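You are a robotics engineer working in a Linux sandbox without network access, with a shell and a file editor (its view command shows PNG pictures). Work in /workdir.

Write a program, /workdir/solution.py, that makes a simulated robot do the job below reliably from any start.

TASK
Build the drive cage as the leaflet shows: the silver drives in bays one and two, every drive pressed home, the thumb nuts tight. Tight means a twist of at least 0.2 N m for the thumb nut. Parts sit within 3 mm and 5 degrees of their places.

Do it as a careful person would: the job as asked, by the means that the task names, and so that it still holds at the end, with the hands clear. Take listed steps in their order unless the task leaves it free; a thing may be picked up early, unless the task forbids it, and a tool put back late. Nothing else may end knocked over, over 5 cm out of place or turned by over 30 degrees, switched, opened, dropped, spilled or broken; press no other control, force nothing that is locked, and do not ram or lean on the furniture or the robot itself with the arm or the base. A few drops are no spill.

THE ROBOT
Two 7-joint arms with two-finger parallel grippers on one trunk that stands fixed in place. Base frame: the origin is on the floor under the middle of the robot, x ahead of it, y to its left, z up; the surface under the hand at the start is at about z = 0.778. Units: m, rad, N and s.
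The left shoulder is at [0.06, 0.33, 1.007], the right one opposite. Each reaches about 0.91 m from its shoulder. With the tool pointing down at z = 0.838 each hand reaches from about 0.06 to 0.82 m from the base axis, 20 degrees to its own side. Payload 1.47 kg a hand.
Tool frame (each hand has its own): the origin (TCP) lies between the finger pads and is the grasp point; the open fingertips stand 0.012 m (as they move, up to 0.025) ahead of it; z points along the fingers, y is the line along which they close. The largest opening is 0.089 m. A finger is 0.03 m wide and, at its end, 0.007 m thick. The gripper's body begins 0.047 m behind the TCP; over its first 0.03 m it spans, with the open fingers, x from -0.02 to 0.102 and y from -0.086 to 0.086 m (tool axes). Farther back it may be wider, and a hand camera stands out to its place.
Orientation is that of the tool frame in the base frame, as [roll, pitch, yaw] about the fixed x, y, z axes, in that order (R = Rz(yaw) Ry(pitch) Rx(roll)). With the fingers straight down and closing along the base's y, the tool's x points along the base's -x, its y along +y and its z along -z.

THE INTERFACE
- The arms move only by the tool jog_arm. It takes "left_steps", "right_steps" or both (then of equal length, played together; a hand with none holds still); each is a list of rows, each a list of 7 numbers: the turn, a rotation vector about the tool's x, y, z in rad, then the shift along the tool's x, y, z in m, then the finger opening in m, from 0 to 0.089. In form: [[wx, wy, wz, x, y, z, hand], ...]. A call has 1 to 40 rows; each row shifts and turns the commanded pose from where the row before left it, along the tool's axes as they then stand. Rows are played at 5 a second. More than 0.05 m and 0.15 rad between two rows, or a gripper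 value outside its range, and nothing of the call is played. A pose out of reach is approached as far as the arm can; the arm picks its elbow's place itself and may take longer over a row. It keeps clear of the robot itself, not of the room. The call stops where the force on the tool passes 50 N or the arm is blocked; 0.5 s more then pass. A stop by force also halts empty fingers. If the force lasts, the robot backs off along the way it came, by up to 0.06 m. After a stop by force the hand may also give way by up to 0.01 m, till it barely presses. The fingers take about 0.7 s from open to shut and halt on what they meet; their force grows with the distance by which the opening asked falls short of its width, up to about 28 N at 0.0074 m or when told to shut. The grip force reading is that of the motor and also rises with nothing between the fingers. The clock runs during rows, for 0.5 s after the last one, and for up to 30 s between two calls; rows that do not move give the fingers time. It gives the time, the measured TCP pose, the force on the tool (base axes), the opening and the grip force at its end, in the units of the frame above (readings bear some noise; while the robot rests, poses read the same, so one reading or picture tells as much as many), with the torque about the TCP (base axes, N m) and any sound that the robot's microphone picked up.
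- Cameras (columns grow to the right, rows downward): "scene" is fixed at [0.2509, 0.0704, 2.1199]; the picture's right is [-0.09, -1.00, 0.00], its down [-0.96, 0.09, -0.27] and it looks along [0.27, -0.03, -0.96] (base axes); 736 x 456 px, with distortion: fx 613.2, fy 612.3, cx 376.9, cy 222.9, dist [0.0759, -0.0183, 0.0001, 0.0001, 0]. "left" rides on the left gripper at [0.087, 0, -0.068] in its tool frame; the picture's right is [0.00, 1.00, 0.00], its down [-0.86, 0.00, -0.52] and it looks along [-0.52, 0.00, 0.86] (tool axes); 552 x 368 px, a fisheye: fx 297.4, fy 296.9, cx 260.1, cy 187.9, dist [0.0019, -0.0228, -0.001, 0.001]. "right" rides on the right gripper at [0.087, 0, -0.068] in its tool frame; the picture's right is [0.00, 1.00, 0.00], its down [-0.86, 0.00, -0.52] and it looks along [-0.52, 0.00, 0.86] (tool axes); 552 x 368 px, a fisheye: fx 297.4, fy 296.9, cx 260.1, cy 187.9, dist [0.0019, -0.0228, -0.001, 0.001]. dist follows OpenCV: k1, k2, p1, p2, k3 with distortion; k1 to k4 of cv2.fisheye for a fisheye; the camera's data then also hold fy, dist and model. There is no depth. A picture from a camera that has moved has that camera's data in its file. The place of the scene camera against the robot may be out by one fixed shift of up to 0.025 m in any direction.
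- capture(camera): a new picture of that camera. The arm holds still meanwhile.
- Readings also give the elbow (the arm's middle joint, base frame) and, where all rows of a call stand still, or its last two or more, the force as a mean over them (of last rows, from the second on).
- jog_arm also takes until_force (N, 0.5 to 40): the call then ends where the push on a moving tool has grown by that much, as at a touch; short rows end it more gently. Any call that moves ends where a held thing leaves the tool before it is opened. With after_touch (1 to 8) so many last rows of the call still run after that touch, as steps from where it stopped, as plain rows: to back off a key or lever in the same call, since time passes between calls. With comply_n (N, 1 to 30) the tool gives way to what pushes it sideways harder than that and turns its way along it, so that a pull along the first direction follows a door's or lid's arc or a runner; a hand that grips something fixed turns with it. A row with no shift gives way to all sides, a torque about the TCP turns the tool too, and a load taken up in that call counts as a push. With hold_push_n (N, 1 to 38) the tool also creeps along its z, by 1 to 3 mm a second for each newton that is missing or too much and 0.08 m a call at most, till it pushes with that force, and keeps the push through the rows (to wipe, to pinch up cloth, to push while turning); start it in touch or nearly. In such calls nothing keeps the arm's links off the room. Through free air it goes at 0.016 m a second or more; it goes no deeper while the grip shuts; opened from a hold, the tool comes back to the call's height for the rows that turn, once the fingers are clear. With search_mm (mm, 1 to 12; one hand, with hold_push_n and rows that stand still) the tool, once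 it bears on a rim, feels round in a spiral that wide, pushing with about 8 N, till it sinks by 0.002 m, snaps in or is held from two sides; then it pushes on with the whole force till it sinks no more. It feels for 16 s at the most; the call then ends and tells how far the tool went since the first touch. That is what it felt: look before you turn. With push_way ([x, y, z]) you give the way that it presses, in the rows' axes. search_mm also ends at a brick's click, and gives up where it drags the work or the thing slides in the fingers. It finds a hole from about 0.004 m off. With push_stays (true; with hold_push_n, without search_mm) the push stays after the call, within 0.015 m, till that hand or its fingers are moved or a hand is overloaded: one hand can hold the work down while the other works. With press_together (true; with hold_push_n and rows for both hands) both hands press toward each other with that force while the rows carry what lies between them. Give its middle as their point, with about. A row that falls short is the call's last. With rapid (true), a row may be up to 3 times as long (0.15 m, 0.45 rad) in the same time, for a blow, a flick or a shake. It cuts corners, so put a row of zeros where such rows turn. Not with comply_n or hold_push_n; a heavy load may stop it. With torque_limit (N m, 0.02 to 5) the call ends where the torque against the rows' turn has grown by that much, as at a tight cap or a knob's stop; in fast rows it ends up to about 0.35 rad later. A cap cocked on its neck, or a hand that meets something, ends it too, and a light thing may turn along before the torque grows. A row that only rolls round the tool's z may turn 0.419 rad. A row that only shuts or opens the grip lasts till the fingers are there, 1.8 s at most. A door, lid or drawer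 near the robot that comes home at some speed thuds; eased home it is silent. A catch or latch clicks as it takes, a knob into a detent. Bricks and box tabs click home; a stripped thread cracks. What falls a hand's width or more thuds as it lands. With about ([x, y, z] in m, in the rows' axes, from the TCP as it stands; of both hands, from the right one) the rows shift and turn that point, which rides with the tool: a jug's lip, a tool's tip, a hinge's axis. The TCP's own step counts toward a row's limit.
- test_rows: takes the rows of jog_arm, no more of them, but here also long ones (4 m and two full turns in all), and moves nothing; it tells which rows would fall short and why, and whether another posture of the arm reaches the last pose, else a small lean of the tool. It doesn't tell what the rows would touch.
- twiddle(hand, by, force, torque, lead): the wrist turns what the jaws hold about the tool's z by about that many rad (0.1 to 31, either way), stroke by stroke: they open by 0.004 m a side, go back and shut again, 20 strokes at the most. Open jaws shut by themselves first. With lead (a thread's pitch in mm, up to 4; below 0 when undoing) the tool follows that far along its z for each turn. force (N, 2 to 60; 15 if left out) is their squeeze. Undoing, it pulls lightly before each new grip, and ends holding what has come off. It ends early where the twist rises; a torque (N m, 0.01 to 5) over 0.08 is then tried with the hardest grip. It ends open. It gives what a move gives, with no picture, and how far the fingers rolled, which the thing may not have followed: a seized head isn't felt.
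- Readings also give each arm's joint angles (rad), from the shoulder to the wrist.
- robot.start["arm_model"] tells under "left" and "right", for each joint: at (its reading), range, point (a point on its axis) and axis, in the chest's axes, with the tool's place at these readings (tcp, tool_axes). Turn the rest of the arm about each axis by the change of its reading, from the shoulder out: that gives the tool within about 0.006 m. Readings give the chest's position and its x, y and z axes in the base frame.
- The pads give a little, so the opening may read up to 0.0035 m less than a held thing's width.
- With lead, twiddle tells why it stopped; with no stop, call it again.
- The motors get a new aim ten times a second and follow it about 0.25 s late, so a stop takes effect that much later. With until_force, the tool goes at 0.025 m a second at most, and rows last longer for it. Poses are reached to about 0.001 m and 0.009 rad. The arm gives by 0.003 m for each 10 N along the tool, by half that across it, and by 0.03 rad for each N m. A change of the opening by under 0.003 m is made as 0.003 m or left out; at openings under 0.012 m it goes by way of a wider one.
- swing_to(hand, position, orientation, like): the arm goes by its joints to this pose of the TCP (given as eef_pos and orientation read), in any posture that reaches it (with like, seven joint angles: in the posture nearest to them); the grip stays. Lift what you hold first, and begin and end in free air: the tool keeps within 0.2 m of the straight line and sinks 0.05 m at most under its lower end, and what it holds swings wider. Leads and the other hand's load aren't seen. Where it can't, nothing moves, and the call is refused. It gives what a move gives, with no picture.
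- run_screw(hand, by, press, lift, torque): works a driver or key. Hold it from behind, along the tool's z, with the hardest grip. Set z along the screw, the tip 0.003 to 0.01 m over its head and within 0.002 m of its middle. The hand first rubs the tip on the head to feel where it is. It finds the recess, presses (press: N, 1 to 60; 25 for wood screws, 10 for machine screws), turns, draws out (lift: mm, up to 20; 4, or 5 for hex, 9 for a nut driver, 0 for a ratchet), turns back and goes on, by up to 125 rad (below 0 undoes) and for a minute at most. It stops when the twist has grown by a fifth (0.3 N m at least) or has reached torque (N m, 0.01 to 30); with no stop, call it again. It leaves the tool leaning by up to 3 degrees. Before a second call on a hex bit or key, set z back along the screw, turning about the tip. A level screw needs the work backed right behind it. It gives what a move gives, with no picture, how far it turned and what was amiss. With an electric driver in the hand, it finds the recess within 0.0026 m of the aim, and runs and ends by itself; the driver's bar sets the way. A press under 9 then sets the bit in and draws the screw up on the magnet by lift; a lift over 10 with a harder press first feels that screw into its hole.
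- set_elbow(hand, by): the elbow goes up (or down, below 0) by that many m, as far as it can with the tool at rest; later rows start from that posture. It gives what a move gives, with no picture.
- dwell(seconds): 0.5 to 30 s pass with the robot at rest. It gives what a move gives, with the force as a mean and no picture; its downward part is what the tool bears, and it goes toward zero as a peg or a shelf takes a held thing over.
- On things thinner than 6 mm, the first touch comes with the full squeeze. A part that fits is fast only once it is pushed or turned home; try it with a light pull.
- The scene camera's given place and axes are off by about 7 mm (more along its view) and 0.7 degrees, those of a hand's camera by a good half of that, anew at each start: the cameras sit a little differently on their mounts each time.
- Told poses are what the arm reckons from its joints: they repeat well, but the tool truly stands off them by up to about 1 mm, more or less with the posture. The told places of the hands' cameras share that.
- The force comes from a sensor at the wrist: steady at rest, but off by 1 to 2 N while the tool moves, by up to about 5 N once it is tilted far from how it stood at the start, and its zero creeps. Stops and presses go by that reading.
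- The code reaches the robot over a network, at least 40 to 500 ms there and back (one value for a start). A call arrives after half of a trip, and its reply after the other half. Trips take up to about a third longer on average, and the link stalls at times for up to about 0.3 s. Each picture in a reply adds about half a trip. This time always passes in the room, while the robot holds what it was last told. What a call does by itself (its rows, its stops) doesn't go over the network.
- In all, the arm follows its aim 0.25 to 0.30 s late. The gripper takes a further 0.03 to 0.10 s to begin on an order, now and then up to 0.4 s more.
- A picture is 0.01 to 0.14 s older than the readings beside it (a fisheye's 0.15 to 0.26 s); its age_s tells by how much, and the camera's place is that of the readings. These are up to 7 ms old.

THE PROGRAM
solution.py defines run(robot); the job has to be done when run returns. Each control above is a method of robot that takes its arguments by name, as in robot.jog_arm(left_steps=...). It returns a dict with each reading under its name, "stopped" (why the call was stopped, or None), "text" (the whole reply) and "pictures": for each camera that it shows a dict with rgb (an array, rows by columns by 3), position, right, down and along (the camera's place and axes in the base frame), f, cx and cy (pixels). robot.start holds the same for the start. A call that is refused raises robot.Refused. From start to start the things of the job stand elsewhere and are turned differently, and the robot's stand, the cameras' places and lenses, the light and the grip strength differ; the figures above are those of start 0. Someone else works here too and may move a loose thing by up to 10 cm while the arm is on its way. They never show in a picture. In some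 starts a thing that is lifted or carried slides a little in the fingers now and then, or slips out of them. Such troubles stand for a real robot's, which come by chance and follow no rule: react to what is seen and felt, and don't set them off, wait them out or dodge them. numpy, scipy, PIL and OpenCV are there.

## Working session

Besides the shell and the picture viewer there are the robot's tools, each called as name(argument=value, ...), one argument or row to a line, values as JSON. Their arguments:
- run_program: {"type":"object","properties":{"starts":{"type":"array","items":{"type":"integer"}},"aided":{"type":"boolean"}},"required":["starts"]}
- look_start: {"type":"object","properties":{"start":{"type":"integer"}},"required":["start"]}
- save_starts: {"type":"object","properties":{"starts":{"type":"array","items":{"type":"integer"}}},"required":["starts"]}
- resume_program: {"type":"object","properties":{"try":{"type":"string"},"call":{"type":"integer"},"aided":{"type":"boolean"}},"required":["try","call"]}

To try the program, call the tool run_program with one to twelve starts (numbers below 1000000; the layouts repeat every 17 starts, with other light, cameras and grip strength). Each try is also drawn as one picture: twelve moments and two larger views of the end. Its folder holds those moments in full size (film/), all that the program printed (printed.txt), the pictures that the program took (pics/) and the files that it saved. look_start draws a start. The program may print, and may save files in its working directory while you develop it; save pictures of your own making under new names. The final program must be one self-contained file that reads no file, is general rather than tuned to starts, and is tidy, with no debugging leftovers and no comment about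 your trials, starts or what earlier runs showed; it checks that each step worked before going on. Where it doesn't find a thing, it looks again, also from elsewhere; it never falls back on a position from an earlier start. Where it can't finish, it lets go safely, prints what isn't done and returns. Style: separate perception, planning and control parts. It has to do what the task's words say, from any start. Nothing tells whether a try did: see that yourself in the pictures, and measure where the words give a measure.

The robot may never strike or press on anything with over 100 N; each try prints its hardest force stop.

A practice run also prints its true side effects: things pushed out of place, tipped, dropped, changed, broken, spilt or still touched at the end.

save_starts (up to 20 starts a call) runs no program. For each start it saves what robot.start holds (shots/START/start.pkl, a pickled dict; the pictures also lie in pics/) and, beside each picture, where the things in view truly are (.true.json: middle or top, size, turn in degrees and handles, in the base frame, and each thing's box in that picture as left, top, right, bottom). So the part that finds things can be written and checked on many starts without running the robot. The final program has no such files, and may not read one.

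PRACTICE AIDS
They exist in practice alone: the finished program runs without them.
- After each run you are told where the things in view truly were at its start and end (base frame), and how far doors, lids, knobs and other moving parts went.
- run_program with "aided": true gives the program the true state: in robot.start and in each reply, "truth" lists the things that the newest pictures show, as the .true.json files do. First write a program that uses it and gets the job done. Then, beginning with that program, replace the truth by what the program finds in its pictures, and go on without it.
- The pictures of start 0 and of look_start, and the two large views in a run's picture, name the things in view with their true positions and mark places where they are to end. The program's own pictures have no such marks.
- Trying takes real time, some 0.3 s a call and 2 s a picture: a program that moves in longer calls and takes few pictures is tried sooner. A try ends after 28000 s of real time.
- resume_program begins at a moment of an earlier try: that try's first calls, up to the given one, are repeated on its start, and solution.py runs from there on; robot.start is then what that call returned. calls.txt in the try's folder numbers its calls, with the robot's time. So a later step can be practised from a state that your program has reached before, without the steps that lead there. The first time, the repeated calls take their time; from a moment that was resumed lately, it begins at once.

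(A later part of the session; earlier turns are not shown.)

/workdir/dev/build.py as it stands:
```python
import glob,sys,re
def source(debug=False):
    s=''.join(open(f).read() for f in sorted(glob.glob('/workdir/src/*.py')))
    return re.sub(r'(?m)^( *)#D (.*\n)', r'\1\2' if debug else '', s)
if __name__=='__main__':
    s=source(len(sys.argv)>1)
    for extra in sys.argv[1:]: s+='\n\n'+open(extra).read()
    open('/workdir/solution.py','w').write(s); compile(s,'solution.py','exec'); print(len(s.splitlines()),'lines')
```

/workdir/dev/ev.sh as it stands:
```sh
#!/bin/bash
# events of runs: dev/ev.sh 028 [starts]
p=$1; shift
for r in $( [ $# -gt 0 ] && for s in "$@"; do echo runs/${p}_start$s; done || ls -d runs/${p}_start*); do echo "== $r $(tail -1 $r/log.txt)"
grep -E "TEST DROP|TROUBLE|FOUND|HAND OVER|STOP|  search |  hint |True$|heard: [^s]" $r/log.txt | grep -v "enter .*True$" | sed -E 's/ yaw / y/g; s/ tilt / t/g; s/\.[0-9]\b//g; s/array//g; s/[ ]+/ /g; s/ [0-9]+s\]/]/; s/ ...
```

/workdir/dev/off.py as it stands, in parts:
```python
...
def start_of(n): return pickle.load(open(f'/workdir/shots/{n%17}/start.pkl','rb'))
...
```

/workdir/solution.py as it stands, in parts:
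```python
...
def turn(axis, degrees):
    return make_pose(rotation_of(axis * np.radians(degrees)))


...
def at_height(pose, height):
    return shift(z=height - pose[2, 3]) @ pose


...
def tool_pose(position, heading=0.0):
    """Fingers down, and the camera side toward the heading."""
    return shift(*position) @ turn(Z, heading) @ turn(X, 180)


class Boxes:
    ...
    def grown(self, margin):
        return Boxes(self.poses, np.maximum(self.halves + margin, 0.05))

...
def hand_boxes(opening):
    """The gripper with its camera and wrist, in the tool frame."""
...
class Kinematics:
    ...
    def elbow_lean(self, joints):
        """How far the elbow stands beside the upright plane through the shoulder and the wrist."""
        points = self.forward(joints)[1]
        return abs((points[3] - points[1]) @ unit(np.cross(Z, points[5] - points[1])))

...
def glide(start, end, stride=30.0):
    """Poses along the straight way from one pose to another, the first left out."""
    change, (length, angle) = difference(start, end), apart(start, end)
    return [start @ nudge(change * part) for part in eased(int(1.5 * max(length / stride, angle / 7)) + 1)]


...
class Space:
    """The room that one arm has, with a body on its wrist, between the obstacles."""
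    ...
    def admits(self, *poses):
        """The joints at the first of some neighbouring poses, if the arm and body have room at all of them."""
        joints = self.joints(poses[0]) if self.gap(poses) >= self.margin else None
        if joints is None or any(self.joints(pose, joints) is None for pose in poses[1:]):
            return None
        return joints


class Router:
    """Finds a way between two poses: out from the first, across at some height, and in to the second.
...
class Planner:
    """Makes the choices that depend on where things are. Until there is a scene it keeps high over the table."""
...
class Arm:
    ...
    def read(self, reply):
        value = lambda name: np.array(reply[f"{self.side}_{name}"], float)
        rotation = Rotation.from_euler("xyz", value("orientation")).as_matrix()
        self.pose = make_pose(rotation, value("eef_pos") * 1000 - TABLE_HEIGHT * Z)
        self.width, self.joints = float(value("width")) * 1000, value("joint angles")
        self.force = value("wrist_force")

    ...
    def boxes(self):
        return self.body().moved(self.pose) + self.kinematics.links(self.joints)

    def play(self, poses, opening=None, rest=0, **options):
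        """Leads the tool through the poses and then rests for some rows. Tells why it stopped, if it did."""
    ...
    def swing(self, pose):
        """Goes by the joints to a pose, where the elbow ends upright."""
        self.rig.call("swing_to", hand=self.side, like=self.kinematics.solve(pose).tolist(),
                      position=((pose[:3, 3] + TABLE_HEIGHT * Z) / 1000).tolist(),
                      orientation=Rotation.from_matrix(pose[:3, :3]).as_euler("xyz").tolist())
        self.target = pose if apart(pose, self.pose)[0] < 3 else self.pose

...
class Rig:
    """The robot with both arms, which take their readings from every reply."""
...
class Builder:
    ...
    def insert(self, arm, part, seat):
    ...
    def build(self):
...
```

run_program(
  starts=[52,53,54,55,56,57],
  aided=true,
)

```text
start 52: the program ran to its end; ended at 1589 s after 763 calls; force stops 0; side effects: none; picture: runs/035_start52/film.png
truly, at the start (base frame, m): cage floor middle [0.381, -0.001, 0.843], turned -98.0 degrees; backplane middle [0.657, 0.013, 0.793], turned -91.0 degrees; grooved wall middle [0.604, -0.195, 0.837], turned -90.0 degrees; grooved wall middle [0.656, -0.195, 0.837], turned 90.0 degrees; divider middle [0.49, 0.335, 0.822], turned -90.0 degrees; divider middle [0.49, 0.299, 0.822], turned -90.0 degrees; divider middle [0.49, 0.263, 0.822], turned -90.0 degrees; divider middle [0.49, 0.227, 0.822], turned -90.0 degrees; divider middle [0.49, 0.191, 0.822], turned -90.0 degrees; divider middle [0.49, 0.155, 0.822], turned -90.0 degrees; cage cover middle [0.405, -0.255, 0.792], turned -157.0 degrees; flash drive middle [0.615, 0.199, 0.832], turned -90.0 degrees; flash drive middle [0.615, 0.337, 0.832], turned -90.0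 degrees; disk drive middle [0.615, 0.153, 0.832], turned -90.0 degrees; disk drive middle [0.615, 0.245, 0.832], turned -90.0 degrees; disk drive middle [0.615, 0.291, 0.832], turned -90.0 degrees
truly, at the end (base frame, m): cage floor middle [0.381, -0.001, 0.843], turned -97.0 degrees; backplane middle [0.381, -0.001, 0.793], turned -97.0 degrees; grooved wall middle [0.423, -0.006, 0.839], turned 83.0 degrees; grooved wall middle [0.339, 0.005, 0.839], turned -97.0 degrees; divider middle [0.374, -0.05, 0.838], turned -97.0 degrees; divider middle [0.387, 0.049, 0.838], turned -97.0 degrees; cage cover middle [0.38, -0.001, 0.908], turned -97.0 degrees; flash drive middle [0.386, 0.038, 0.843], turned -97.0 degrees; flash drive middle [0.383, 0.018, 0.843], turned -96.0 degrees; disk drive middle [0.381, -0.001, 0.843], turned -97.0 degrees; disk drive middle [0.379, -0.021, 0.843], turned -97.0 degrees; disk drive middle [0.376, -0.041, 0.843], turned -97.0 degrees; thumb nut middle [0.431, 0.059, 0.904], turned 45.0 degrees; thumb nut middle [0.331, -0.061, 0.904], turned -21.0 degrees; thumb nut middle [0.414, -0.072, 0.904], turned -94.0 degrees; thumb nut middle [0.347, 0.07, 0.904], turned -7.0 degrees
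The cage is built, with its drives pressed home and its nuts tight.

start 53: the program ran to its end; ended at 1853 s after 850 calls; force stops 0; side effects: none; picture: runs/035_start53/film.png
truly, at the start (base frame, m): cage floor middle [0.547, 0.038, 0.843], turned -90.0 degrees; backplane middle [0.662, 0.052, 0.793], turned -87.0 degrees; grooved wall middle [0.604, -0.145, 0.837], turned -90.0 degrees; grooved wall middle [0.656, -0.145, 0.837], turned 90.0 degrees; divider middle [0.49, 0.385, 0.822], turned -90.0 degrees; divider middle [0.49, 0.349, 0.822], turned -90.0 degrees; divider middle [0.49, 0.313, 0.822], turned -90.0 degrees; divider middle [0.49, 0.277, 0.822], turned -90.0 degrees; divider middle [0.49, 0.241, 0.822], turned -90.0 degrees; divider middle [0.49, 0.205, 0.822], turned -90.0 degrees; cage cover middle [0.481, -0.18, 0.792], turned -97.0 degrees; flash drive middle [0.615, 0.249, 0.832], turned -90.0 degrees; flash drive middle [0.615, 0.387, 0.832], turned -90.0 degrees; disk drive middle [0.615, 0.203, 0.832], turned -90.0 degrees; disk drive middle [0.615, 0.295, 0.832], turned -90.0 degrees; disk drive middle [0.615, 0.341, 0.832], turned -90.0 degrees
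truly, at the end (base frame, m): cage floor middle [0.331, 0.135, 0.843], turned -90.0 degrees; backplane middle [0.331, 0.135, 0.793], turned -91.0 degrees; grooved wall middle [0.374, 0.135, 0.839], turned 90.0 degrees; grooved wall middle [0.289, 0.136, 0.839], turned -90.0 degrees; divider middle [0.332, 0.085, 0.838], turned -90.0 degrees; divider middle [0.331, 0.186, 0.838], turned -90.0 degrees; cage cover middle [0.331, 0.135, 0.908], turned -90.0 degrees; flash drive middle [0.332, 0.175, 0.843], turned -91.0 degrees; flash drive middle [0.332, 0.155, 0.843], turned -91.0 degrees; disk drive middle [0.331, 0.135, 0.843], turned -90.0 degrees; disk drive middle [0.331, 0.115, 0.843], turned -90.0 degrees; disk drive middle [0.331, 0.095, 0.843], turned -90.0 degrees; thumb nut middle [0.29, 0.202, 0.904], turned 153.0 degrees; thumb nut middle [0.289, 0.07, 0.904], turned -86.0 degrees; thumb nut middle [0.373, 0.069, 0.904], turned 49.0 degrees; thumb nut middle [0.374, 0.201, 0.904], turned 85.0 degrees
The cage is built, with its drives pressed home and its nuts tight.

start 54: the program ran to its end; ended at 2054 s after 877 calls; force stops 0; side effects: none; picture: runs/035_start54/film.png
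truly, at the start (base frame, m): cage floor middle [0.612, -0.055, 0.843], turned 91.0 degrees; backplane middle [0.755, -0.04, 0.793], turned -90.0 degrees; grooved wall middle [0.704, -0.245, 0.837], turned -90.0 degrees; grooved wall middle [0.756, -0.245, 0.837], turned 90.0 degrees; divider middle [0.59, 0.285, 0.822], turned -90.0 degrees; divider middle [0.59, 0.249, 0.822], turned -90.0 degrees; divider middle [0.59, 0.213, 0.822], turned -90.0 degrees; divider middle [0.59, 0.177, 0.822], turned -90.0 degrees; divider middle [0.59, 0.141, 0.822], turned -90.0 degrees; divider middle [0.59, 0.105, 0.822], turned -90.0 degrees; cage cover middle [0.627, -0.44, 0.792], turned -149.0 degrees; flash drive middle [0.715, 0.149, 0.832], turned -90.0 degrees; flash drive middle [0.715, 0.287, 0.832], turned -90.0 degrees; disk drive middle [0.715, 0.103, 0.832], turned -90.0 degrees; disk drive middle [0.715, 0.195, 0.832], turned -90.0 degrees; disk drive middle [0.715, 0.241, 0.832], turned -90.0 degrees
truly, at the end (base frame, m): cage floor middle [0.423, 0.0, 0.843], turned -89.0 degrees; backplane middle [0.423, -0.001, 0.793], turned -89.0 degrees; grooved wall middle [0.465, 0.0, 0.839], turned 91.0 degrees; grooved wall middle [0.38, -0.002, 0.839], turned -89.0 degrees; divider middle [0.425, -0.05, 0.838], turned -89.0 degrees; divider middle [0.421, 0.05, 0.838], turned -89.0 degrees; cage cover middle [0.423, -0.001, 0.908], turned -89.0 degrees; flash drive middle [0.422, 0.039, 0.843], turned -88.0 degrees; flash drive middle [0.423, 0.019, 0.843], turned -89.0 degrees; disk drive middle [0.423, -0.001, 0.843], turned -89.0 degrees; disk drive middle [0.424, -0.021, 0.843], turned -89.0 degrees; disk drive middle [0.424, -0.041, 0.843], turned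 -89.0 degrees; thumb nut middle [0.466, -0.065, 0.904], turned 124.0 degrees; thumb nut middle [0.463, 0.067, 0.904], turned 110.0 degrees; thumb nut middle [0.382, -0.067, 0.904], turned -159.0 degrees; thumb nut middle [0.379, 0.065, 0.904], turned -135.0 degrees
Trying again: the nut slipped out of the right hand.
The cage is built, with its drives pressed home and its nuts tight.

start 55: the program ran to its end; ended at 690 s after 317 calls; force stops 0; side effects: none; picture: runs/035_start55/film.png
truly, at the start (base frame, m): cage floor middle [0.506, 0.079, 0.843], turned 6.0 degrees; backplane middle [0.66, 0.049, 0.793], turned -79.0 degrees; grooved wall middle [0.604, -0.145, 0.837], turned -90.0 degrees; grooved wall middle [0.656, -0.145, 0.837], turned 90.0 degrees; divider middle [0.49, 0.385, 0.822], turned -90.0 degrees; divider middle [0.49, 0.349, 0.822], turned -90.0 degrees; divider middle [0.49, 0.313, 0.822], turned -90.0 degrees; divider middle [0.49, 0.277, 0.822], turned -90.0 degrees; divider middle [0.49, 0.241, 0.822], turned -90.0 degrees; divider middle [0.49, 0.205, 0.822], turned -90.0 degrees; cage cover middle [0.504, -0.192, 0.792], turned -81.0 degrees; flash drive middle [0.615, 0.249, 0.832], turned -90.0 degrees; flash drive middle [0.615, 0.387, 0.832], turned -90.0 degrees; disk drive middle [0.615, 0.203, 0.832], turned -90.0 degrees; disk drive middle [0.615, 0.295, 0.832], turned -90.0 degrees; disk drive middle [0.615, 0.341, 0.832], turned -90.0 degrees
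truly, at the end (base frame, m): cage floor middle [0.36, 0.016, 0.843], turned -91.0 degrees; backplane middle [0.36, 0.016, 0.793], turned -90.0 degrees; grooved wall middle [0.403, 0.017, 0.839], turned 90.0 degrees; grooved wall middle [0.318, 0.017, 0.839], turned -91.0 degrees; divider middle [0.49, 0.385, 0.822], turned -90.0 degrees; divider middle [0.361, -0.013, 0.838], turned -90.0 degrees; divider middle [0.361, 0.007, 0.838], turned -90.0 degrees; divider middle [0.361, 0.027, 0.838], turned -90.0 degrees; divider middle [0.361, 0.047, 0.838], turned -90.0 degrees; divider middle [0.361, 0.067, 0.838], turned -90.0 degrees; cage cover middle [0.504, -0.192, 0.792], turned -81.0 degrees; flash drive middle [0.615, 0.249, 0.832], turned -90.0 degrees; flash drive middle [0.615, 0.387, 0.832], turned -90.0 degrees; disk drive middle [0.615, 0.203, 0.832], turned -90.0 degrees; disk drive middle [0.615, 0.295, 0.832], turned -90.0 degrees; disk drive middle [0.615, 0.341, 0.832], turned -90.0 degrees
Trying again: the right arm was stopped on its way.
Trying again: the right arm was stopped on its way.
Trying again: the right arm was stopped on its way.
Trying again: the right arm was stopped on its way.
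Trying again: the right arm was stopped on its way.
Trying again: the right arm was stopped on its way.
Stopping: no further try is left. Not fitted: divider (1), silver drive (2), black drive (3), cover (1), nut (4).

start 56: the program ran to its end; ended at 1776 s after 827 calls; force stops 0; side effects: pressed on wallx+ with the arm or base; picture: runs/035_start56/film.png
truly, at the start (base frame, m): cage floor middle [0.446, 0.1, 0.843], turned 171.0 degrees; backplane middle [0.712, 0.097, 0.793], turned -95.0 degrees; grooved wall middle [0.654, -0.095, 0.837], turned -90.0 degrees; grooved wall middle [0.706, -0.095, 0.837], turned 90.0 degrees; divider middle [0.54, 0.435, 0.822], turned -90.0 degrees; divider middle [0.54, 0.399, 0.822], turned -90.0 degrees; divider middle [0.54, 0.363, 0.822], turned -90.0 degrees; divider middle [0.54, 0.327, 0.822], turned -90.0 degrees; divider middle [0.54, 0.291, 0.822], turned -90.0 degrees; divider middle [0.54, 0.255, 0.822], turned -90.0 degrees; cage cover middle [0.472, -0.083, 0.792], turned -98.0 degrees; flash drive middle [0.665, 0.299, 0.832], turned -90.0 degrees; flash drive middle [0.665, 0.437, 0.832], turned -90.0 degrees; disk drive middle [0.665, 0.253, 0.832], turned -90.0 degrees; disk drive middle [0.665, 0.345, 0.832], turned -90.0 degrees; disk drive middle [0.665, 0.391, 0.832], turned -90.0 degrees
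truly, at the end (base frame, m): cage floor middle [0.36, 0.133, 0.843], turned -88.0 degrees; backplane middle [0.361, 0.133, 0.793], turned -88.0 degrees; grooved wall middle [0.403, 0.135, 0.839], turned 92.0 degrees; grooved wall middle [0.318, 0.131, 0.839], turned -88.0 degrees; divider middle [0.362, 0.083, 0.838], turned -88.0 degrees; divider middle [0.359, 0.184, 0.838], turned -87.0 degrees; cage cover middle [0.361, 0.133, 0.908], turned -88.0 degrees; flash drive middle [0.359, 0.173, 0.843], turned -88.0 degrees; flash drive middle [0.36, 0.153, 0.843], turned -88.0 degrees; disk drive middle [0.361, 0.133, 0.843], turned -88.0 degrees; disk drive middle [0.362, 0.113, 0.843], turned -87.0 degrees; disk drive middle [0.362, 0.093, 0.843], turned -88.0 degrees; thumb nut middle [0.321, 0.066, 0.904], turned 101.0 degrees; thumb nut middle [0.316, 0.198, 0.904], turned 80.0 degrees; thumb nut middle [0.405, 0.069, 0.904], turned 98.0 degrees; thumb nut middle [0.4, 0.201, 0.904], turned 126.0 degrees
Trying again: the right arm was stopped on its way.
Trying again: the right arm was stopped on its way.
Trying again: the right arm was stopped on its way.
Trying again: the right arm was stopped on its way.
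The cage is built, with its drives pressed home and its nuts tight.

start 57: the program ran to its end; ended at 1475 s after 668 calls; force stops 0; side effects: pressed on wallx+ with the arm or base; picture: runs/035_start57/film.png
truly, at the start (base frame, m): cage floor middle [0.39, 0.059, 0.843], turned 96.0 degrees; backplane middle [0.655, 0.06, 0.793], turned -90.0 degrees; grooved wall middle [0.604, -0.145, 0.837], turned -90.0 degrees; grooved wall middle [0.656, -0.145, 0.837], turned 90.0 degrees; divider middle [0.49, 0.385, 0.822], turned -90.0 degrees; divider middle [0.49, 0.349, 0.822], turned -90.0 degrees; divider middle [0.49, 0.313, 0.822], turned -90.0 degrees; divider middle [0.49, 0.277, 0.822], turned -90.0 degrees; divider middle [0.49, 0.241, 0.822], turned -90.0 degrees; divider middle [0.49, 0.205, 0.822], turned -90.0 degrees; cage cover middle [0.426, -0.133, 0.792], turned -2.0 degrees; flash drive middle [0.615, 0.249, 0.832], turned -90.0 degrees; flash drive middle [0.615, 0.387, 0.832], turned -90.0 degrees; disk drive middle [0.615, 0.203, 0.832], turned -90.0 degrees; disk drive middle [0.615, 0.295, 0.832], turned -90.0 degrees; disk drive middle [0.615, 0.341, 0.832], turned -90.0 degrees
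truly, at the end (base frame, m): cage floor middle [0.424, 0.045, 0.843], turned -89.0 degrees; backplane middle [0.423, 0.045, 0.793], turned -89.0 degrees; grooved wall middle [0.466, 0.046, 0.839], turned 92.0 degrees; grooved wall middle [0.381, 0.044, 0.839], turned -89.0 degrees; divider middle [0.425, -0.005, 0.838], turned -89.0 degrees; divider middle [0.424, 0.014, 0.838], turned -89.0 degrees; divider middle [0.424, 0.035, 0.838], turned -89.0 degrees; divider middle [0.423, 0.055, 0.838], turned -89.0 degrees; divider middle [0.423, 0.075, 0.838], turned -89.0 degrees; divider middle [0.422, 0.095, 0.838], turned -89.0 degrees; cage cover middle [0.426, -0.133, 0.792], turned -2.0 degrees; flash drive middle [0.422, 0.085, 0.843], turned -88.0 degrees; flash drive middle [0.299, 0.259, 0.828], turned -90.0 degrees; disk drive middle [0.615, 0.203, 0.832], turned -90.0 degrees; disk drive middle [0.615, 0.295, 0.832], turned -90.0 degrees; disk drive middle [0.615, 0.341, 0.832], turned -90.0 degrees
Trying again: the wall is not in its guides.
Trying again: the divider slipped out of the left hand.
Trying again: the right arm was stopped on its way.
Trying again: the right arm was stopped on its way.
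Trying again: the silver drive slipped out of the left hand.
Trying again: the right arm was stopped on its way.
Trying again: the right arm was stopped on its way.
Trying again: the right arm was stopped on its way.
Trying again: the right arm was stopped on its way.
Trying again: the right arm was stopped on its way.
Stopping: no further try is left. Not fitted: silver drive (1), black drive (3), cover (1), nut (4).
```

```bash
cd /workdir; dev/ev.sh 035 55 56 57; grep -n -E "untwist|elbow" runs/035_start5[567]/log.txt | cut -c1-150 | head -70
```

```text
== runs/035_start55 [317 690s] real 698 cpu 35
[117] lower wall 118 108 [ 0. -0 0] True
[118] search 38
[182] lower divider 21 20 [-0 0. 0] True
[303] STOP stopped in row 11 (right hand): the arm was blocked (forearm on something outside); the commanded pose is now 
[303] TROUBLE the right arm was stopped on its way
[304] STOP stopped in row 11 (right hand): the arm was blocked (forearm on something outside); the commanded pose is now 
[304] TROUBLE the right arm was stopped on its way
[305] STOP stopped in row 11 (right hand): the arm was blocked (forearm on something outside); the commanded pose is now 
[305] TROUBLE the right arm was stopped on its way
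[306] STOP stopped in row 10 (right hand): the arm was blocked (forearm on something outside); the commanded pose is now 
[306] TROUBLE the right arm was stopped on its way
[307] STOP stopped in row 10 (right hand): the arm was blocked (forearm on something outside); the commanded pose is now 
[307] TROUBLE the right arm was stopped on its way
[308] STOP stopped in row 9 (right hand): the arm was blocked (forearm on something outside); the commanded pose is now t
[308] TROUBLE the right arm was stopped on its way
== runs/035_start56 [827 1776s] real 1905 cpu 62
[238] lower divider 21 20 [ 0 -1 1] True
[264] lower divider 20 20 [ 0 -0 1] True
[519] lower nut 128 125 [-0 0 -0] True
[520] STOP stopped in row 40 (left hand): it sank and bears again, or is held from two sides; the commanded pose is now t
[520] search 123
[526] STOP stopped in row 14 (right hand): the arm was blocked (forearm on something outside); the commanded pose is now 
[526] TROUBLE the right arm was stopped on its way
[571] STOP stopped in row 10 (left hand): the torque grew by the amount asked; the commanded pose is now the measured one
[572] STOP the twist at the wrist rose to the torque asked for
[583] STOP stopped in row 12 (right hand): the arm was blocked (forearm on something outside); the commanded pose is now 
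[583] TROUBLE the right arm was stopped on its way
[588] STOP stopped in row 13 (right hand): the arm was blocked (forearm on something outside); the commanded pose is now 
[588] TROUBLE the right arm was stopped on its way
[616] lower nut 124 125 [-0 -0 -1] True
[625] STOP stopped in row 10 (right hand): the arm was blocked (forearm on something outside); the commanded pose is now 
[625] TROUBLE the right arm was stopped on its way
[666] STOP stopped in row 11 (left hand): the torque grew by the amount asked; the commanded pose is now the measured one
[667] STOP the twist at the wrist rose to the torque asked for
[694] lower nut 128 125 [-1 -0 0] True
[695] STOP stopped in row 18 (right hand): it sank and bears again, or is held from two sides; the commanded pose is now 
[695] search 123
[743] STOP stopped in row 10 (right hand): the torque grew by the amount asked; the commanded pose is now the measured on
[744] STOP the twist at the wrist rose to the torque asked for
[817] STOP stopped in row 11 (right hand): the torque grew by the amount asked; the commanded pose is now the measured on
[818] STOP the twist at the wrist rose to the torque asked for
[827] STOP stopped in row 5 (right hand): the arm was blocked (forearm on something outside); the commanded pose is now t
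== runs/035_start57 [668 1475s] real 1439 cpu 97
[124] lower wall 129 108 [ 0 -0 -0] True
[125] search 125
[126] lower wall 125 108 [ 0 -0 0] True
[127] search 44
[128] lower wall 10 6 [ 0 -0 0. ] True
[132] TROUBLE the wall is not in its guides
[191] hint wall (457,44,10) y97 t0 0.43
[191] search 216 (473,12,72) y-37 t90 0.15
[191] search 2256 (454,60,10) y-82 t1 0.22
[191] search 4608 (536,218,157) y-104 t90 0.15
[191] search 6300 (457,63,11) y99 t0 0.24
[191] FOUND wall (457,44,10) y97 t0 ( ([458, 44, 65]),  (([459., 45., 66.]), 97, 1))
[216] lower wall 129 108 [ 0. 0 -0] True
[217] search 49
[254] lower wall 120 108 [ 0 -0 -0] True
[255] search 40
[390] STOP stopped in row 20 (left hand): the held thing left the tool; the commanded pose is now the measured one
[390] TROUBLE the divider slipped out of the left hand
[468] hint divider (423,15,45) y-85 t2 0.20
[468] search 216 (346,239,1) y-60 t90 0.64
[468] FOUND divider (346,239,1) y-61 t90 ( ([347, 199, 1]),  (([347., 200., 1.]), 90, 90))
[468] PART divider left (347,199,17) y90 t180 76 88 True
[472] STOP stopped in row 13 (right hand): the arm was blocked (forearm on something outside); the commanded pose is now 
[472] TROUBLE the right arm was stopped on its way
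[472] PART divider left (347,199,17) y90 t180 76 88 True
[481] at [-1 1 4] True
[484] HAND OVER (550,11,151) y90 t135 (550,-31,171) y-0 t135
[485] STOP stopped in row 8 (right hand): the arm was blocked (forearm on something outside); the commanded pose is now t
[485] TROUBLE the right arm was stopped on its way
[485] HAND OVER (550,11,151) y90 t135 (550,-31,171) y-0 t135
[589] STOP stopped in row 10 (left hand): the held thing left the tool; the commanded pose is now the measured one
[589] TROUBLE the silver drive slipped out of the left hand
[640] hint silver drive (621,387,106) y-90 t175 0.62
[640] FOUND silver drive (621,387,106) y-90 t175 ( ([618. , 387, 56]),  (([618., 387., 57.]), -90, 5))
[645] STOP stopped in row 8 (right hand): the arm was blocked (forearm on something outside); the commanded pose is now t
[645] TROUBLE the right arm was stopped on its way
[651] HAND OVER (297,224,91) y8 t93 (301,141,89) y171 t93
[652] STOP stopped in row 7 (right hand): the arm was blocked (forearm on something outside); the commanded pose is now t
[652] TROUBLE the right arm was stopped on its way
[652] HAND OVER (297,224,91) y8 t93 (301,141,89) y171 t93
[653] STOP stopped in row 9 (right hand): the arm was blocked (forearm on something outside); the commanded pose is now t
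[653] TROUBLE the right arm was stopped on its way
[653] HAND OVER (297,224,91) y8 t93 (301,141,89) y171 t93
[654] STOP stopped in row 9 (right hand): the arm was blocked (forearm on something outside); the commanded pose is now t
[654] TROUBLE the right arm was stopped on its way
[654] HAND OVER (297,224,91) y8 t93 (301,141,89) y171 t93
[655] STOP stopped in row 10 (right hand): the arm was blocked (forearm on something outside); the commanded pose is now 
[655] TROUBLE the right arm was stopped on its way
[668] STOP stopped in row 11 (right hand): the arm was blocked (forearm on something outside); the commanded pose is now 
runs/035_start55/log.txt:2:[9 15s]   elbow left 53 [-0.3 -0.5  0.3  2.4  0.2  1.  -0.2]
runs/035_start55/log.txt:42:[55 132s]   elbow left 45 [-0.3 -0.7  0.2  2.4  0.1  1.4  0.1]
runs/035_start55/log.txt:43:[57 136s]   elbow left 88 [-0.4 -0.4  0.7  2.4  0.3  1.2  1. ]
runs/035_start55/log.txt:93:[128 299s]   elbow right 73 [ 0.1 -0.6  0.4  2.4  0.1  1.3 -0.3]
runs/035_start55/log.txt:116:[161 382s]   elbow right 53 [ 0.3 -0.4  0.5  2.3  0.2  1.2 -0.9]
runs/035_start55/log.txt:117:[163 386s]   elbow right 48 [ 0.2 -0.4  0.4  2.3  0.3  1.2 -0.5]
runs/035_start55/log.txt:224:[297 640s]   elbow right 85 [-0.2 -0.6  0.4  2.4  0.5  1.3  1.7]
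runs/035_start55/log.txt:225:[299 644s]   elbow right 236 [-0.  -1.4  0.2  2.8  0.6  1.4  2.3]
runs/035_start55/log.txt:226:[301 649s]   elbow right 202 [ 0.2 -1.5  0.2  2.9  0.4  1.3  2.3]
runs/035_start55/log.txt:250:[311 680s]   elbow left 137 [ 0.1 -0.8 -0.4  2.3 -0.3  1.6 -0.2]
runs/035_start55/log.txt:252:[314 685s]   elbow right 119 [ 0.5 -1.2 -0.2  2.6 -0.2  1.4  0.5]
runs/035_start55/log.txt:253:[316 689s]   elbow right 103 [ 0.2 -0.8 -0.3  2.4 -0.2  1.6  0. ]
runs/035_start56/log.txt:2:[9 16s]   elbow left 53 [-0.3 -0.5  0.3  2.4  0.2  1.  -0.1]
runs/035_start56/log.txt:70:[100 234s]   elbow left 69 [ 1.1 -1.2 -0.1  2.9 -0.5  1.2 -2.2]
runs/035_start56/log.txt:78:[110 256s]   elbow right 49 [ 0.3  0.6  0.5  1.4 -0.3  1.2  0.3]
runs/035_start56/log.txt:90:[125 287s]   elbow right 49 [ 0.4  0.5  0.6  1.6 -0.3  1.1 -0.5]
runs/035_start56/log.txt:95:[131 301s]   elbow right 83 [ 0.1 -0.8 -0.2  2.4 -0.2  1.6 -0. ]
runs/035_start56/log.txt:115:[160 372s]   elbow right 52 [ 0.3  0.3  0.8  1.8 -0.3  1.1 -0.3]
runs/035_start56/log.txt:225:[300 639s]   elbow right 84 [ 0.3 -0.7  0.4  2.5  0.7  0.9  2.2]
runs/035_start56/log.txt:248:[329 700s]   elbow left 115 [ 0.  -0.8 -0.3  2.4 -0.2  1.5 -0.2]
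runs/035_start56/log.txt:359:[461 960s]   elbow left 103 [-0.  -0.8 -0.3  2.4 -0.2  1.5 -0.2]
runs/035_start56/log.txt:365:[466 970s]   elbow right 54 [ 0.4 -0.7 -0.2  2.3 -0.   1.5  0.3]
runs/035_start56/log.txt:366:[468 974s]   elbow right 128 [ 0.3 -0.9 -0.3  2.4 -0.2  1.6  0.1]
runs/035_start56/log.txt:397:[511 1080s]   elbow left 72 [ 0.1 -0.7  0.3  2.6  0.2  1.2 -0.2]
runs/035_start56/log.txt:412:[527 1118s]   elbow right 113 [ 0.4 -0.9 -0.3  2.5 -0.1  1.5  0.5]
runs/035_start56/log.txt:413:[529 1122s]   elbow right 121 [ 0.3 -0.9 -0.3  2.4 -0.2  1.6  0.1]
runs/035_start56/log.txt:431:[577 1228s]   elbow right 57 [ 0.1 -0.4  0.4  2.3  0.6  1.   1.5]
runs/035_start56/log.txt:436:[581 1236s]   elbow right 62 [ 0.1 -0.4  0.4  2.3  0.5  1.1  1.5]
runs/035_start56/log.txt:449:[593 1275s]   elbow right 78 [ 0.5 -0.8 -0.2  2.5 -0.1  1.4  0.7]
runs/035_start56/log.txt:450:[595 1280s]   elbow right 96 [ 0.2 -0.8 -0.2  2.4 -0.2  1.6  0. ]
runs/035_start56/log.txt:457:[605 1308s]   elbow right 49 [-0.  -0.8  0.1  2.5  0.2  1.4  0.4]
runs/035_start56/log.txt:458:[607 1312s]   elbow right 85 [-0.1 -0.5  0.6  2.3  0.7  1.1  1.4]
runs/035_start56/log.txt:469:[621 1331s]   elbow right 66 [ 0.1 -0.5  0.4  2.3  0.5  1.1  1.5]
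runs/035_start56/log.txt:470:[623 1335s]   elbow right 49 [ 0.4 -0.8 -0.1  2.5 -0.1  1.4  0.7]
runs/035_start56/log.txt:473:[626 1343s]   elbow right 131 [ 0.4 -0.9 -0.3  2.4 -0.3  1.6  0.2]
runs/035_start56/log.txt:474:[628 1347s]   elbow right 111 [ 0.2 -0.9 -0.3  2.4 -0.2  1.6  0.1]
runs/035_start56/log.txt:491:[671 1444s]   elbow left 46 [ 0.7 -0.5 -0.3  2.5 -0.1  1.1 -1.9]
runs/035_start56/log.txt:492:[674 1452s]   elbow left 64 [ 0.1 -1.   0.1  2.7  0.5  1.2  0.4]
runs/035_start56/log.txt:493:[676 1456s]   elbow left 194 [-0.2 -1.3  0.3  2.8  0.7  1.4  1.5]
runs/035_start56/log.txt:494:[678 1461s]   elbow left 171 [ 0.  -1.4  0.2  2.8  0.6  1.4  2.1]
runs/035_start56/log.txt:514:[701 1502s]   elbow left 206 [ 0.4 -1.2 -0.3  2.6 -0.2  1.5  1.2]
runs/035_start56/log.txt:515:[703 1506s]   elbow left 179 [ 0.3 -1.  -0.4  2.4 -0.3  1.6  0.3]
runs/035_start56/log.txt:516:[705 1511s]   elbow left 63 [-0.2 -0.7 -0.2  2.4 -0.1  1.5 -0.3]
runs/035_start56/log.txt:533:[749 1615s]   elbow left 145 [-0.4 -1.   0.3  2.6  0.6  1.4  1.2]
runs/035_start56/log.txt:534:[751 1620s]   elbow left 176 [-0.4 -1.   0.4  2.7  0.8  1.3  1.8]
runs/035_start56/log.txt:552:[775 1661s]   elbow left 141 [ 0.3 -1.  -0.3  2.6 -0.1  1.3  1.1]
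runs/035_start56/log.txt:553:[777 1665s]   elbow left 183 [ 0.3 -0.9 -0.5  2.4 -0.3  1.5  0.4]
runs/035_start56/log.txt:554:[779 1670s]   elbow left 108 [-0.  -0.8 -0.3  2.4 -0.2  1.5 -0.2]
runs/035_start56/log.txt:571:[825 1772s]   elbow right 66 [ 0.5 -0.7 -0.2  2.4 -0.2  1.5  0.6]
runs/035_start57/log.txt:2:[9 17s]   elbow left 52 [-0.3 -0.5  0.3  2.4  0.2  1.  -0.1]
runs/035_start57/log.txt:70:[100 229s]   elbow left 58 [ 1.  -0.8 -0.2  2.7 -0.4  0.8 -2.6]
runs/035_start57/log.txt:99:[135 314s]   elbow right 55 [ 0.  -0.4  0.5  2.2 -0.   1.3 -0.4]
runs/035_start57/log.txt:109:[166 394s]   elbow right 51 [ 0.3  0.7  0.6  1.3 -0.3  1.4  0.7]
runs/035_start57/log.txt:125:[193 488s]   elbow right 67 [ 0.5 -0.6  0.4  2.6  0.   0.6 -2.8]
runs/035_start57/log.txt:215:[306 704s]   elbow left 72 [ 0.4 -0.6  0.4  2.7  0.3  1.   0.6]
runs/035_start57/log.txt:237:[334 755s]   elbow left 48 [ 0.5 -0.5  0.3  2.7  0.2  1.   0.7]
runs/035_start57/log.txt:259:[362 808s]   elbow left 58 [ 0.4 -0.5  0.4  2.6  0.2  1.   0.7]
runs/035_start57/log.txt:283:[394 869s]   elbow right 53 [ 0.  -0.8 -0.1  2.4 -0.1  1.5 -0.1]
runs/035_start57/log.txt:286:[399 878s]   elbow left 53 [ 0.  -0.6 -0.2  2.7  0.3  1.2 -0.1]
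runs/035_start57/log.txt:287:[401 882s]   elbow left 138 [ 0.  -0.9 -0.5  2.9  0.5  1.1 -0.6]
runs/035_start57/log.txt:288:[403 886s]   elbow left 53 [-0.4 -0.7 -0.2  3.   0.9  1.1 -1.1]
runs/035_start57/log.txt:290:[406 891s]   elbow left 65 [-0.5 -0.9 -0.2  2.9  0.8  1.4 -0.7]
runs/035_start57/log.txt:291:[408 895s]   elbow left 55 [-0.8 -0.9  0.1  2.8  0.8  1.7 -0. ]
runs/035_start57/log.txt:292:[410 899s]   elbow left 145 [-1.1 -1.   0.4  2.7  0.8  1.9  1. ]
runs/035_start57/log.txt:293:[412 903s]   elbow left 154 [-1.  -1.   0.4  2.7  0.7  1.8  2. ]
runs/035_start57/log.txt:294:[414 907s]   elbow left 104 [-0.7 -0.9  0.3  2.8  0.7  1.6  2.3]
runs/035_start57/log.txt:296:[417 912s]   elbow left 64 [-0.5 -0.9  0.2  2.8  0.6  1.5  2. ]
runs/035_start57/log.txt:297:[422 925s]   elbow left 69 [ 0.9 -0.8 -0.2  2.7 -0.2  1.2 -1.7]
runs/035_start57/log.txt:298:[424 929s]   elbow left 83 [ 1.  -0.8 -0.3  2.7 -0.3  1.1 -2. ]
runs/035_start57/log.txt:302:[434 948s]   elbow left 111 [ 0.4 -0.8 -0.4  2.9  0.3  1.  -1.4]
```

```bash
cd /workdir; sed -n 218,256p runs/035_start55/log.txt | cut -c1-190; sed -n 295,318p runs/035_start55/calls.txt | cut -c1-200; sed -n 405,416p runs/035_start56/log.txt | cut -c1-190
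```

```text
[288 623s]   lower divider 20.5 20.0 [ 0.4 -1.9 -0.2] False
[292 626s]   confirm floor 0.56 [-0.4 -0.1 -0.1 -0.1  0.   0.1]
[292 626s]   seat 0.62 [-0.1 -0.6  0.8 -0.   0.1 -0.1]
[293 629s]   move left (361.0,-11.9,135.6) yaw 0.0 tilt 180.0 5 rows 1.5s err 0.9 [ 0.5  0.   0.3  2.2 -0.   0.9  0.8]
[294 631s]   touch 0.6 [-0.2  0.2  0.3] []
[295 634s]   press 0.3 [-1.4  0.1  4.5] []
[297 640s]   elbow right 85 [-0.2 -0.6  0.4  2.4  0.5  1.3  1.7]
[299 644s]   elbow right 236 [-0.  -1.4  0.2  2.8  0.6  1.4  2.3]
[301 649s]   elbow right 202 [ 0.2 -1.5  0.2  2.9  0.4  1.3  2.3]
[303 653s]      STOP stopped in row 11 (right hand): the arm was blocked (forearm on something outside); the commanded pose is now 
[303 653s] TROUBLE the right arm was stopped on its way
[304 657s]      STOP stopped in row 11 (right hand): the arm was blocked (forearm on something outside); the commanded pose is now 
[304 657s] TROUBLE the right arm was stopped on its way
[305 661s]      STOP stopped in row 11 (right hand): the arm was blocked (forearm on something outside); the commanded pose is now 
[305 661s] TROUBLE the right arm was stopped on its way
[306 664s]      STOP stopped in row 10 (right hand): the arm was blocked (forearm on something outside); the commanded pose is now 
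[306 664s] TROUBLE the right arm was stopped on its way
[307 668s]      STOP stopped in row 10 (right hand): the arm was blocked (forearm on something outside); the commanded pose is now 
[307 668s] TROUBLE the right arm was stopped on its way
[308 671s]      STOP stopped in row 9 (right hand): the arm was blocked (forearm on something outside); the commanded pose is now t
[308 671s] TROUBLE the right arm was stopped on its way
[308 671s] GAVE UP Traceback (most recent call last):
  File "solution.py", line 2116, in run
    builder.build()
    ~~~~~~~~~~~~~^^
  File "solution.py", line 2094, in build
    self.persist(self.fit, part, seat)
    ~~~~~~~~~~~~^^^^^^^^^^^^^^^^^^^^^^
  File "solution.py", line 2086, in persist
    raise Trouble("no further try is left")
<run_path>.Trouble: no further try is left

[311 680s]   elbow left 137 [ 0.1 -0.8 -0.4  2.3 -0.3  1.6 -0.2]
[312 681s]   move left (300.0,460.0,290.0) yaw 0.0 tilt 180.0 28 rows 8.0s err 2.4 [-0.2 -0.7 -0.2  2.4 -0.1  1.5 -0.4]
[314 685s]   elbow right 119 [ 0.5 -1.2 -0.2  2.6 -0.2  1.4  0.5]
[316 689s]   elbow right 103 [ 0.2 -0.8 -0.3  2.4 -0.2  1.6  0. ]
[317 690s]   move right (300.0,-380.0,290.0) yaw 0.0 tilt 180.0 21 rows 5.9s err 0.5 [ 0.  -0.8 -0.1  2.4 -0.1  1.6 -0.1]
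[317 690s] real 698 cpu 35
295 634.1 s jog_arm
296 636.1 s jog_arm
297 640.0 s jog_arm
298 641.1 s set_elbow
299 644.3 s jog_arm
300 645.4 s set_elbow
301 648.6 s jog_arm
302 649.8 s set_elbow
303 653.4 s jog_arm
304 657.1 s jog_arm
305 660.8 s jog_arm
306 664.4 s jog_arm
307 667.9 s jog_arm
308 671.3 s jog_arm
309 672.2 s jog_arm
310 675.8 s jog_arm
311 679.9 s jog_arm
312 681.1 s set_elbow
313 682.0 s jog_arm
314 684.9 s jog_arm
315 686.0 s set_elbow
316 689.3 s jog_arm
317 690.4 s set_elbow
[519 1088s]   lower nut 128.8 125.0 [-0.1  0.2 -0.4] True
[520 1103s]      STOP stopped in row 40 (left hand): it sank and bears again, or is held from two sides; the commanded pose is now t
[520 1103s]   search 123.1
[524 1106s]   confirm floor 0.57 [-1.5 -1.1  0.9  0.1  0.   1. ]
[524 1106s]   seat 0.62 [-0.1 -0.6  5.1  0.2  0.2  0. ]
[526 1115s]      STOP stopped in row 14 (right hand): the arm was blocked (forearm on something outside); the commanded pose is now 
[526 1115s] TROUBLE the right arm was stopped on its way
[527 1118s]   elbow right 113 [ 0.4 -0.9 -0.3  2.5 -0.1  1.5  0.5]
[529 1122s]   elbow right 121 [ 0.3 -0.9 -0.3  2.4 -0.2  1.6  0.1]
[530 1123s]   move right (300.0,-380.0,290.0) yaw 0.0 tilt 180.0 20 rows 4.6s err 0.6 [ 0.2 -0.8 -0.2  2.4 -0.2  1.6  0. ]
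[531 1126s]   move left (315.7,199.0,172.4) yaw -30.0 tilt 180.0 5 rows 1.0s err 0.3 [ 0.3 -0.6  0.1  2.6  0.1  1.1 -0.1]
[534 1131s]   stroke 24.1 [-2.  -0.6 -0.1] [-0.5  0.1 -0.2]
```

```bash
cd /workdir; cat > dev/exp_ik.py <<'EOF'
def run(robot):
    import pickle
    rig=Rig(robot); arm=rig.arms['left']; K=arm.kinematics; rng=np.random.default_rng(1); data=[]
    for a in rig.arms.values(): a.play(glide(a.target, at_height(a.target, 350)), 60)
    for a in rig.arms.values(): a.swing(a.home)
    space=Space(K,hand_boxes(60),Planner.TABLE+Planner.UNSEEN+rig.arms['right'].boxes().grown(40))
    n=0
    while n<36:
        goal=tool_pose((rng.uniform(250,600),rng.uniform(50,520),rng.uniform(200,330)),rng.uniform(-130,130))@turn(Y,rng.uniform(-35,35))@turn(X,rng.uniform(-25,25))
        if space.admits(goal) is None: continue
        R=Router(space); R.winding_way=lambda *a:None
        route=R.route(arm.target,arm.joints,goal,45)
        if route is None: continue
        n+=1
        for st in np.array_split(route,-(-len(route)//(6 if n%2 else 14))):
            j0,p0,t0=arm.joints,arm.target,rig.now; s=arm.play(st,60,rest=1); data.append(('jog',j0,p0,st,arm.joints,s,rig.now-t0))
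        if n%3==1:
            for _ in range(3):
                j0,t0=arm.joints,rig.now; r=rig.call('set_elbow',hand='left',by=0.15); data.append(('elbow',j0,arm.target,r['text'][:300],arm.joints,None,rig.now-t0))
        elif n%3==2 or K.elbow_lean(arm.joints)>120:
            j0,t0=arm.joints,rig.now
            try: arm.swing(arm.target); data.append(('swing',j0,arm.target,rig.text[:300],arm.joints,None,rig.now-t0))
            except Trouble as e: data.append(('swing',j0,arm.target,str(e),arm.joints,None,0))
        pickle.dump(data,open('ik.pkl','wb'))
_call=Rig.call
def call(self,name,**a):
    r=_call(self,name,**a); self.now=r.get('t',0); return r
Rig.call=call
EOF
python3 - <<'EOF'
import sys; sys.path.insert(0,'/workdir/dev')
import build
open('/workdir/solution.py','w').write(build.source(False)+'\n\n'+open('/workdir/dev/exp_ik.py').read())
from off import *
s=start_of(0); print(np.array(s['arm_model']['left']['range']),np.array(s['arm_model']['left']['point']).round(3),np.array(s['arm_model']['right']['range']))
EOF
```

```text
[[-3.05  3.05]
 [-2.02  2.06]
 [-3.05  3.05]
 [-0.05  3.16]
 [-3.05  3.05]
 [-1.66  3.11]
 [-3.05  3.05]] [[ 0.06  0.33  0.  ]
 [ 0.06  0.33  0.  ]
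 [-0.    0.52  0.22]
 [ 0.04  0.5   0.25]
 [ 0.32  0.31  0.34]
 [ 0.32  0.31  0.34]
 [ 0.38  0.26  0.25]] [[-3.05  3.05]
 [-2.02  2.06]
 [-3.05  3.05]
 [-0.05  3.16]
 [-3.05  3.05]
 [-1.66  3.11]
 [-3.05  3.05]]
```

run_program(
  starts=[0],
)

```text
start 0: the program ran to its end; ended at 362 s after 184 calls; force stops 0; side effects: none; picture: runs/036_start0/film.png
truly, at the start (base frame, m): cage floor middle [0.62, 0.027, 0.843], turned 172.0 degrees; backplane middle [0.755, 0.01, 0.793], turned -90.0 degrees; grooved wall middle [0.704, -0.195, 0.837], turned -90.0 degrees; grooved wall middle [0.756, -0.195, 0.837], turned 90.0 degrees; divider middle [0.59, 0.335, 0.822], turned -90.0 degrees; divider middle [0.59, 0.299, 0.822], turned -90.0 degrees; divider middle [0.59, 0.263, 0.822], turned -90.0 degrees; divider middle [0.59, 0.227, 0.822], turned -90.0 degrees; divider middle [0.59, 0.191, 0.822], turned -90.0 degrees; divider middle [0.59, 0.155, 0.822], turned -90.0 degrees; cage cover middle [0.597, -0.173, 0.792], turned -89.0 degrees; flash drive middle [0.715, 0.199, 0.832], turned -90.0 degrees; flash drive middle [0.715, 0.337, 0.832], turned -90.0 degrees; disk drive middle [0.715, 0.153, 0.832], turned -90.0 degrees; disk drive middle [0.715, 0.245, 0.832], turned -90.0 degrees; disk drive middle [0.715, 0.291, 0.832], turned -90.0 degrees
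truly, at the end (base frame, m): cage floor middle [0.62, 0.027, 0.843], turned 172.0 degrees; backplane middle [0.755, 0.01, 0.793], turned -90.0 degrees; grooved wall middle [0.704, -0.195, 0.837], turned -90.0 degrees; grooved wall middle [0.756, -0.195, 0.837], turned 90.0 degrees; divider middle [0.59, 0.335, 0.822], turned -90.0 degrees; divider middle [0.59, 0.299, 0.822], turned -90.0 degrees; divider middle [0.59, 0.263, 0.822], turned -90.0 degrees; divider middle [0.59, 0.227, 0.822], turned -90.0 degrees; divider middle [0.59, 0.191, 0.822], turned -90.0 degrees; divider middle [0.59, 0.155, 0.822], turned -90.0 degrees; cage cover middle [0.597, -0.173, 0.792], turned -89.0 degrees; flash drive middle [0.715, 0.199, 0.832], turned -90.0 degrees; flash drive middle [0.715, 0.337, 0.832], turned -90.0 degrees; disk drive middle [0.715, 0.153, 0.832], turned -90.0 degrees; disk drive middle [0.715, 0.245, 0.832], turned -90.0 degrees; disk drive middle [0.715, 0.291, 0.832], turned -90.0 degrees
```

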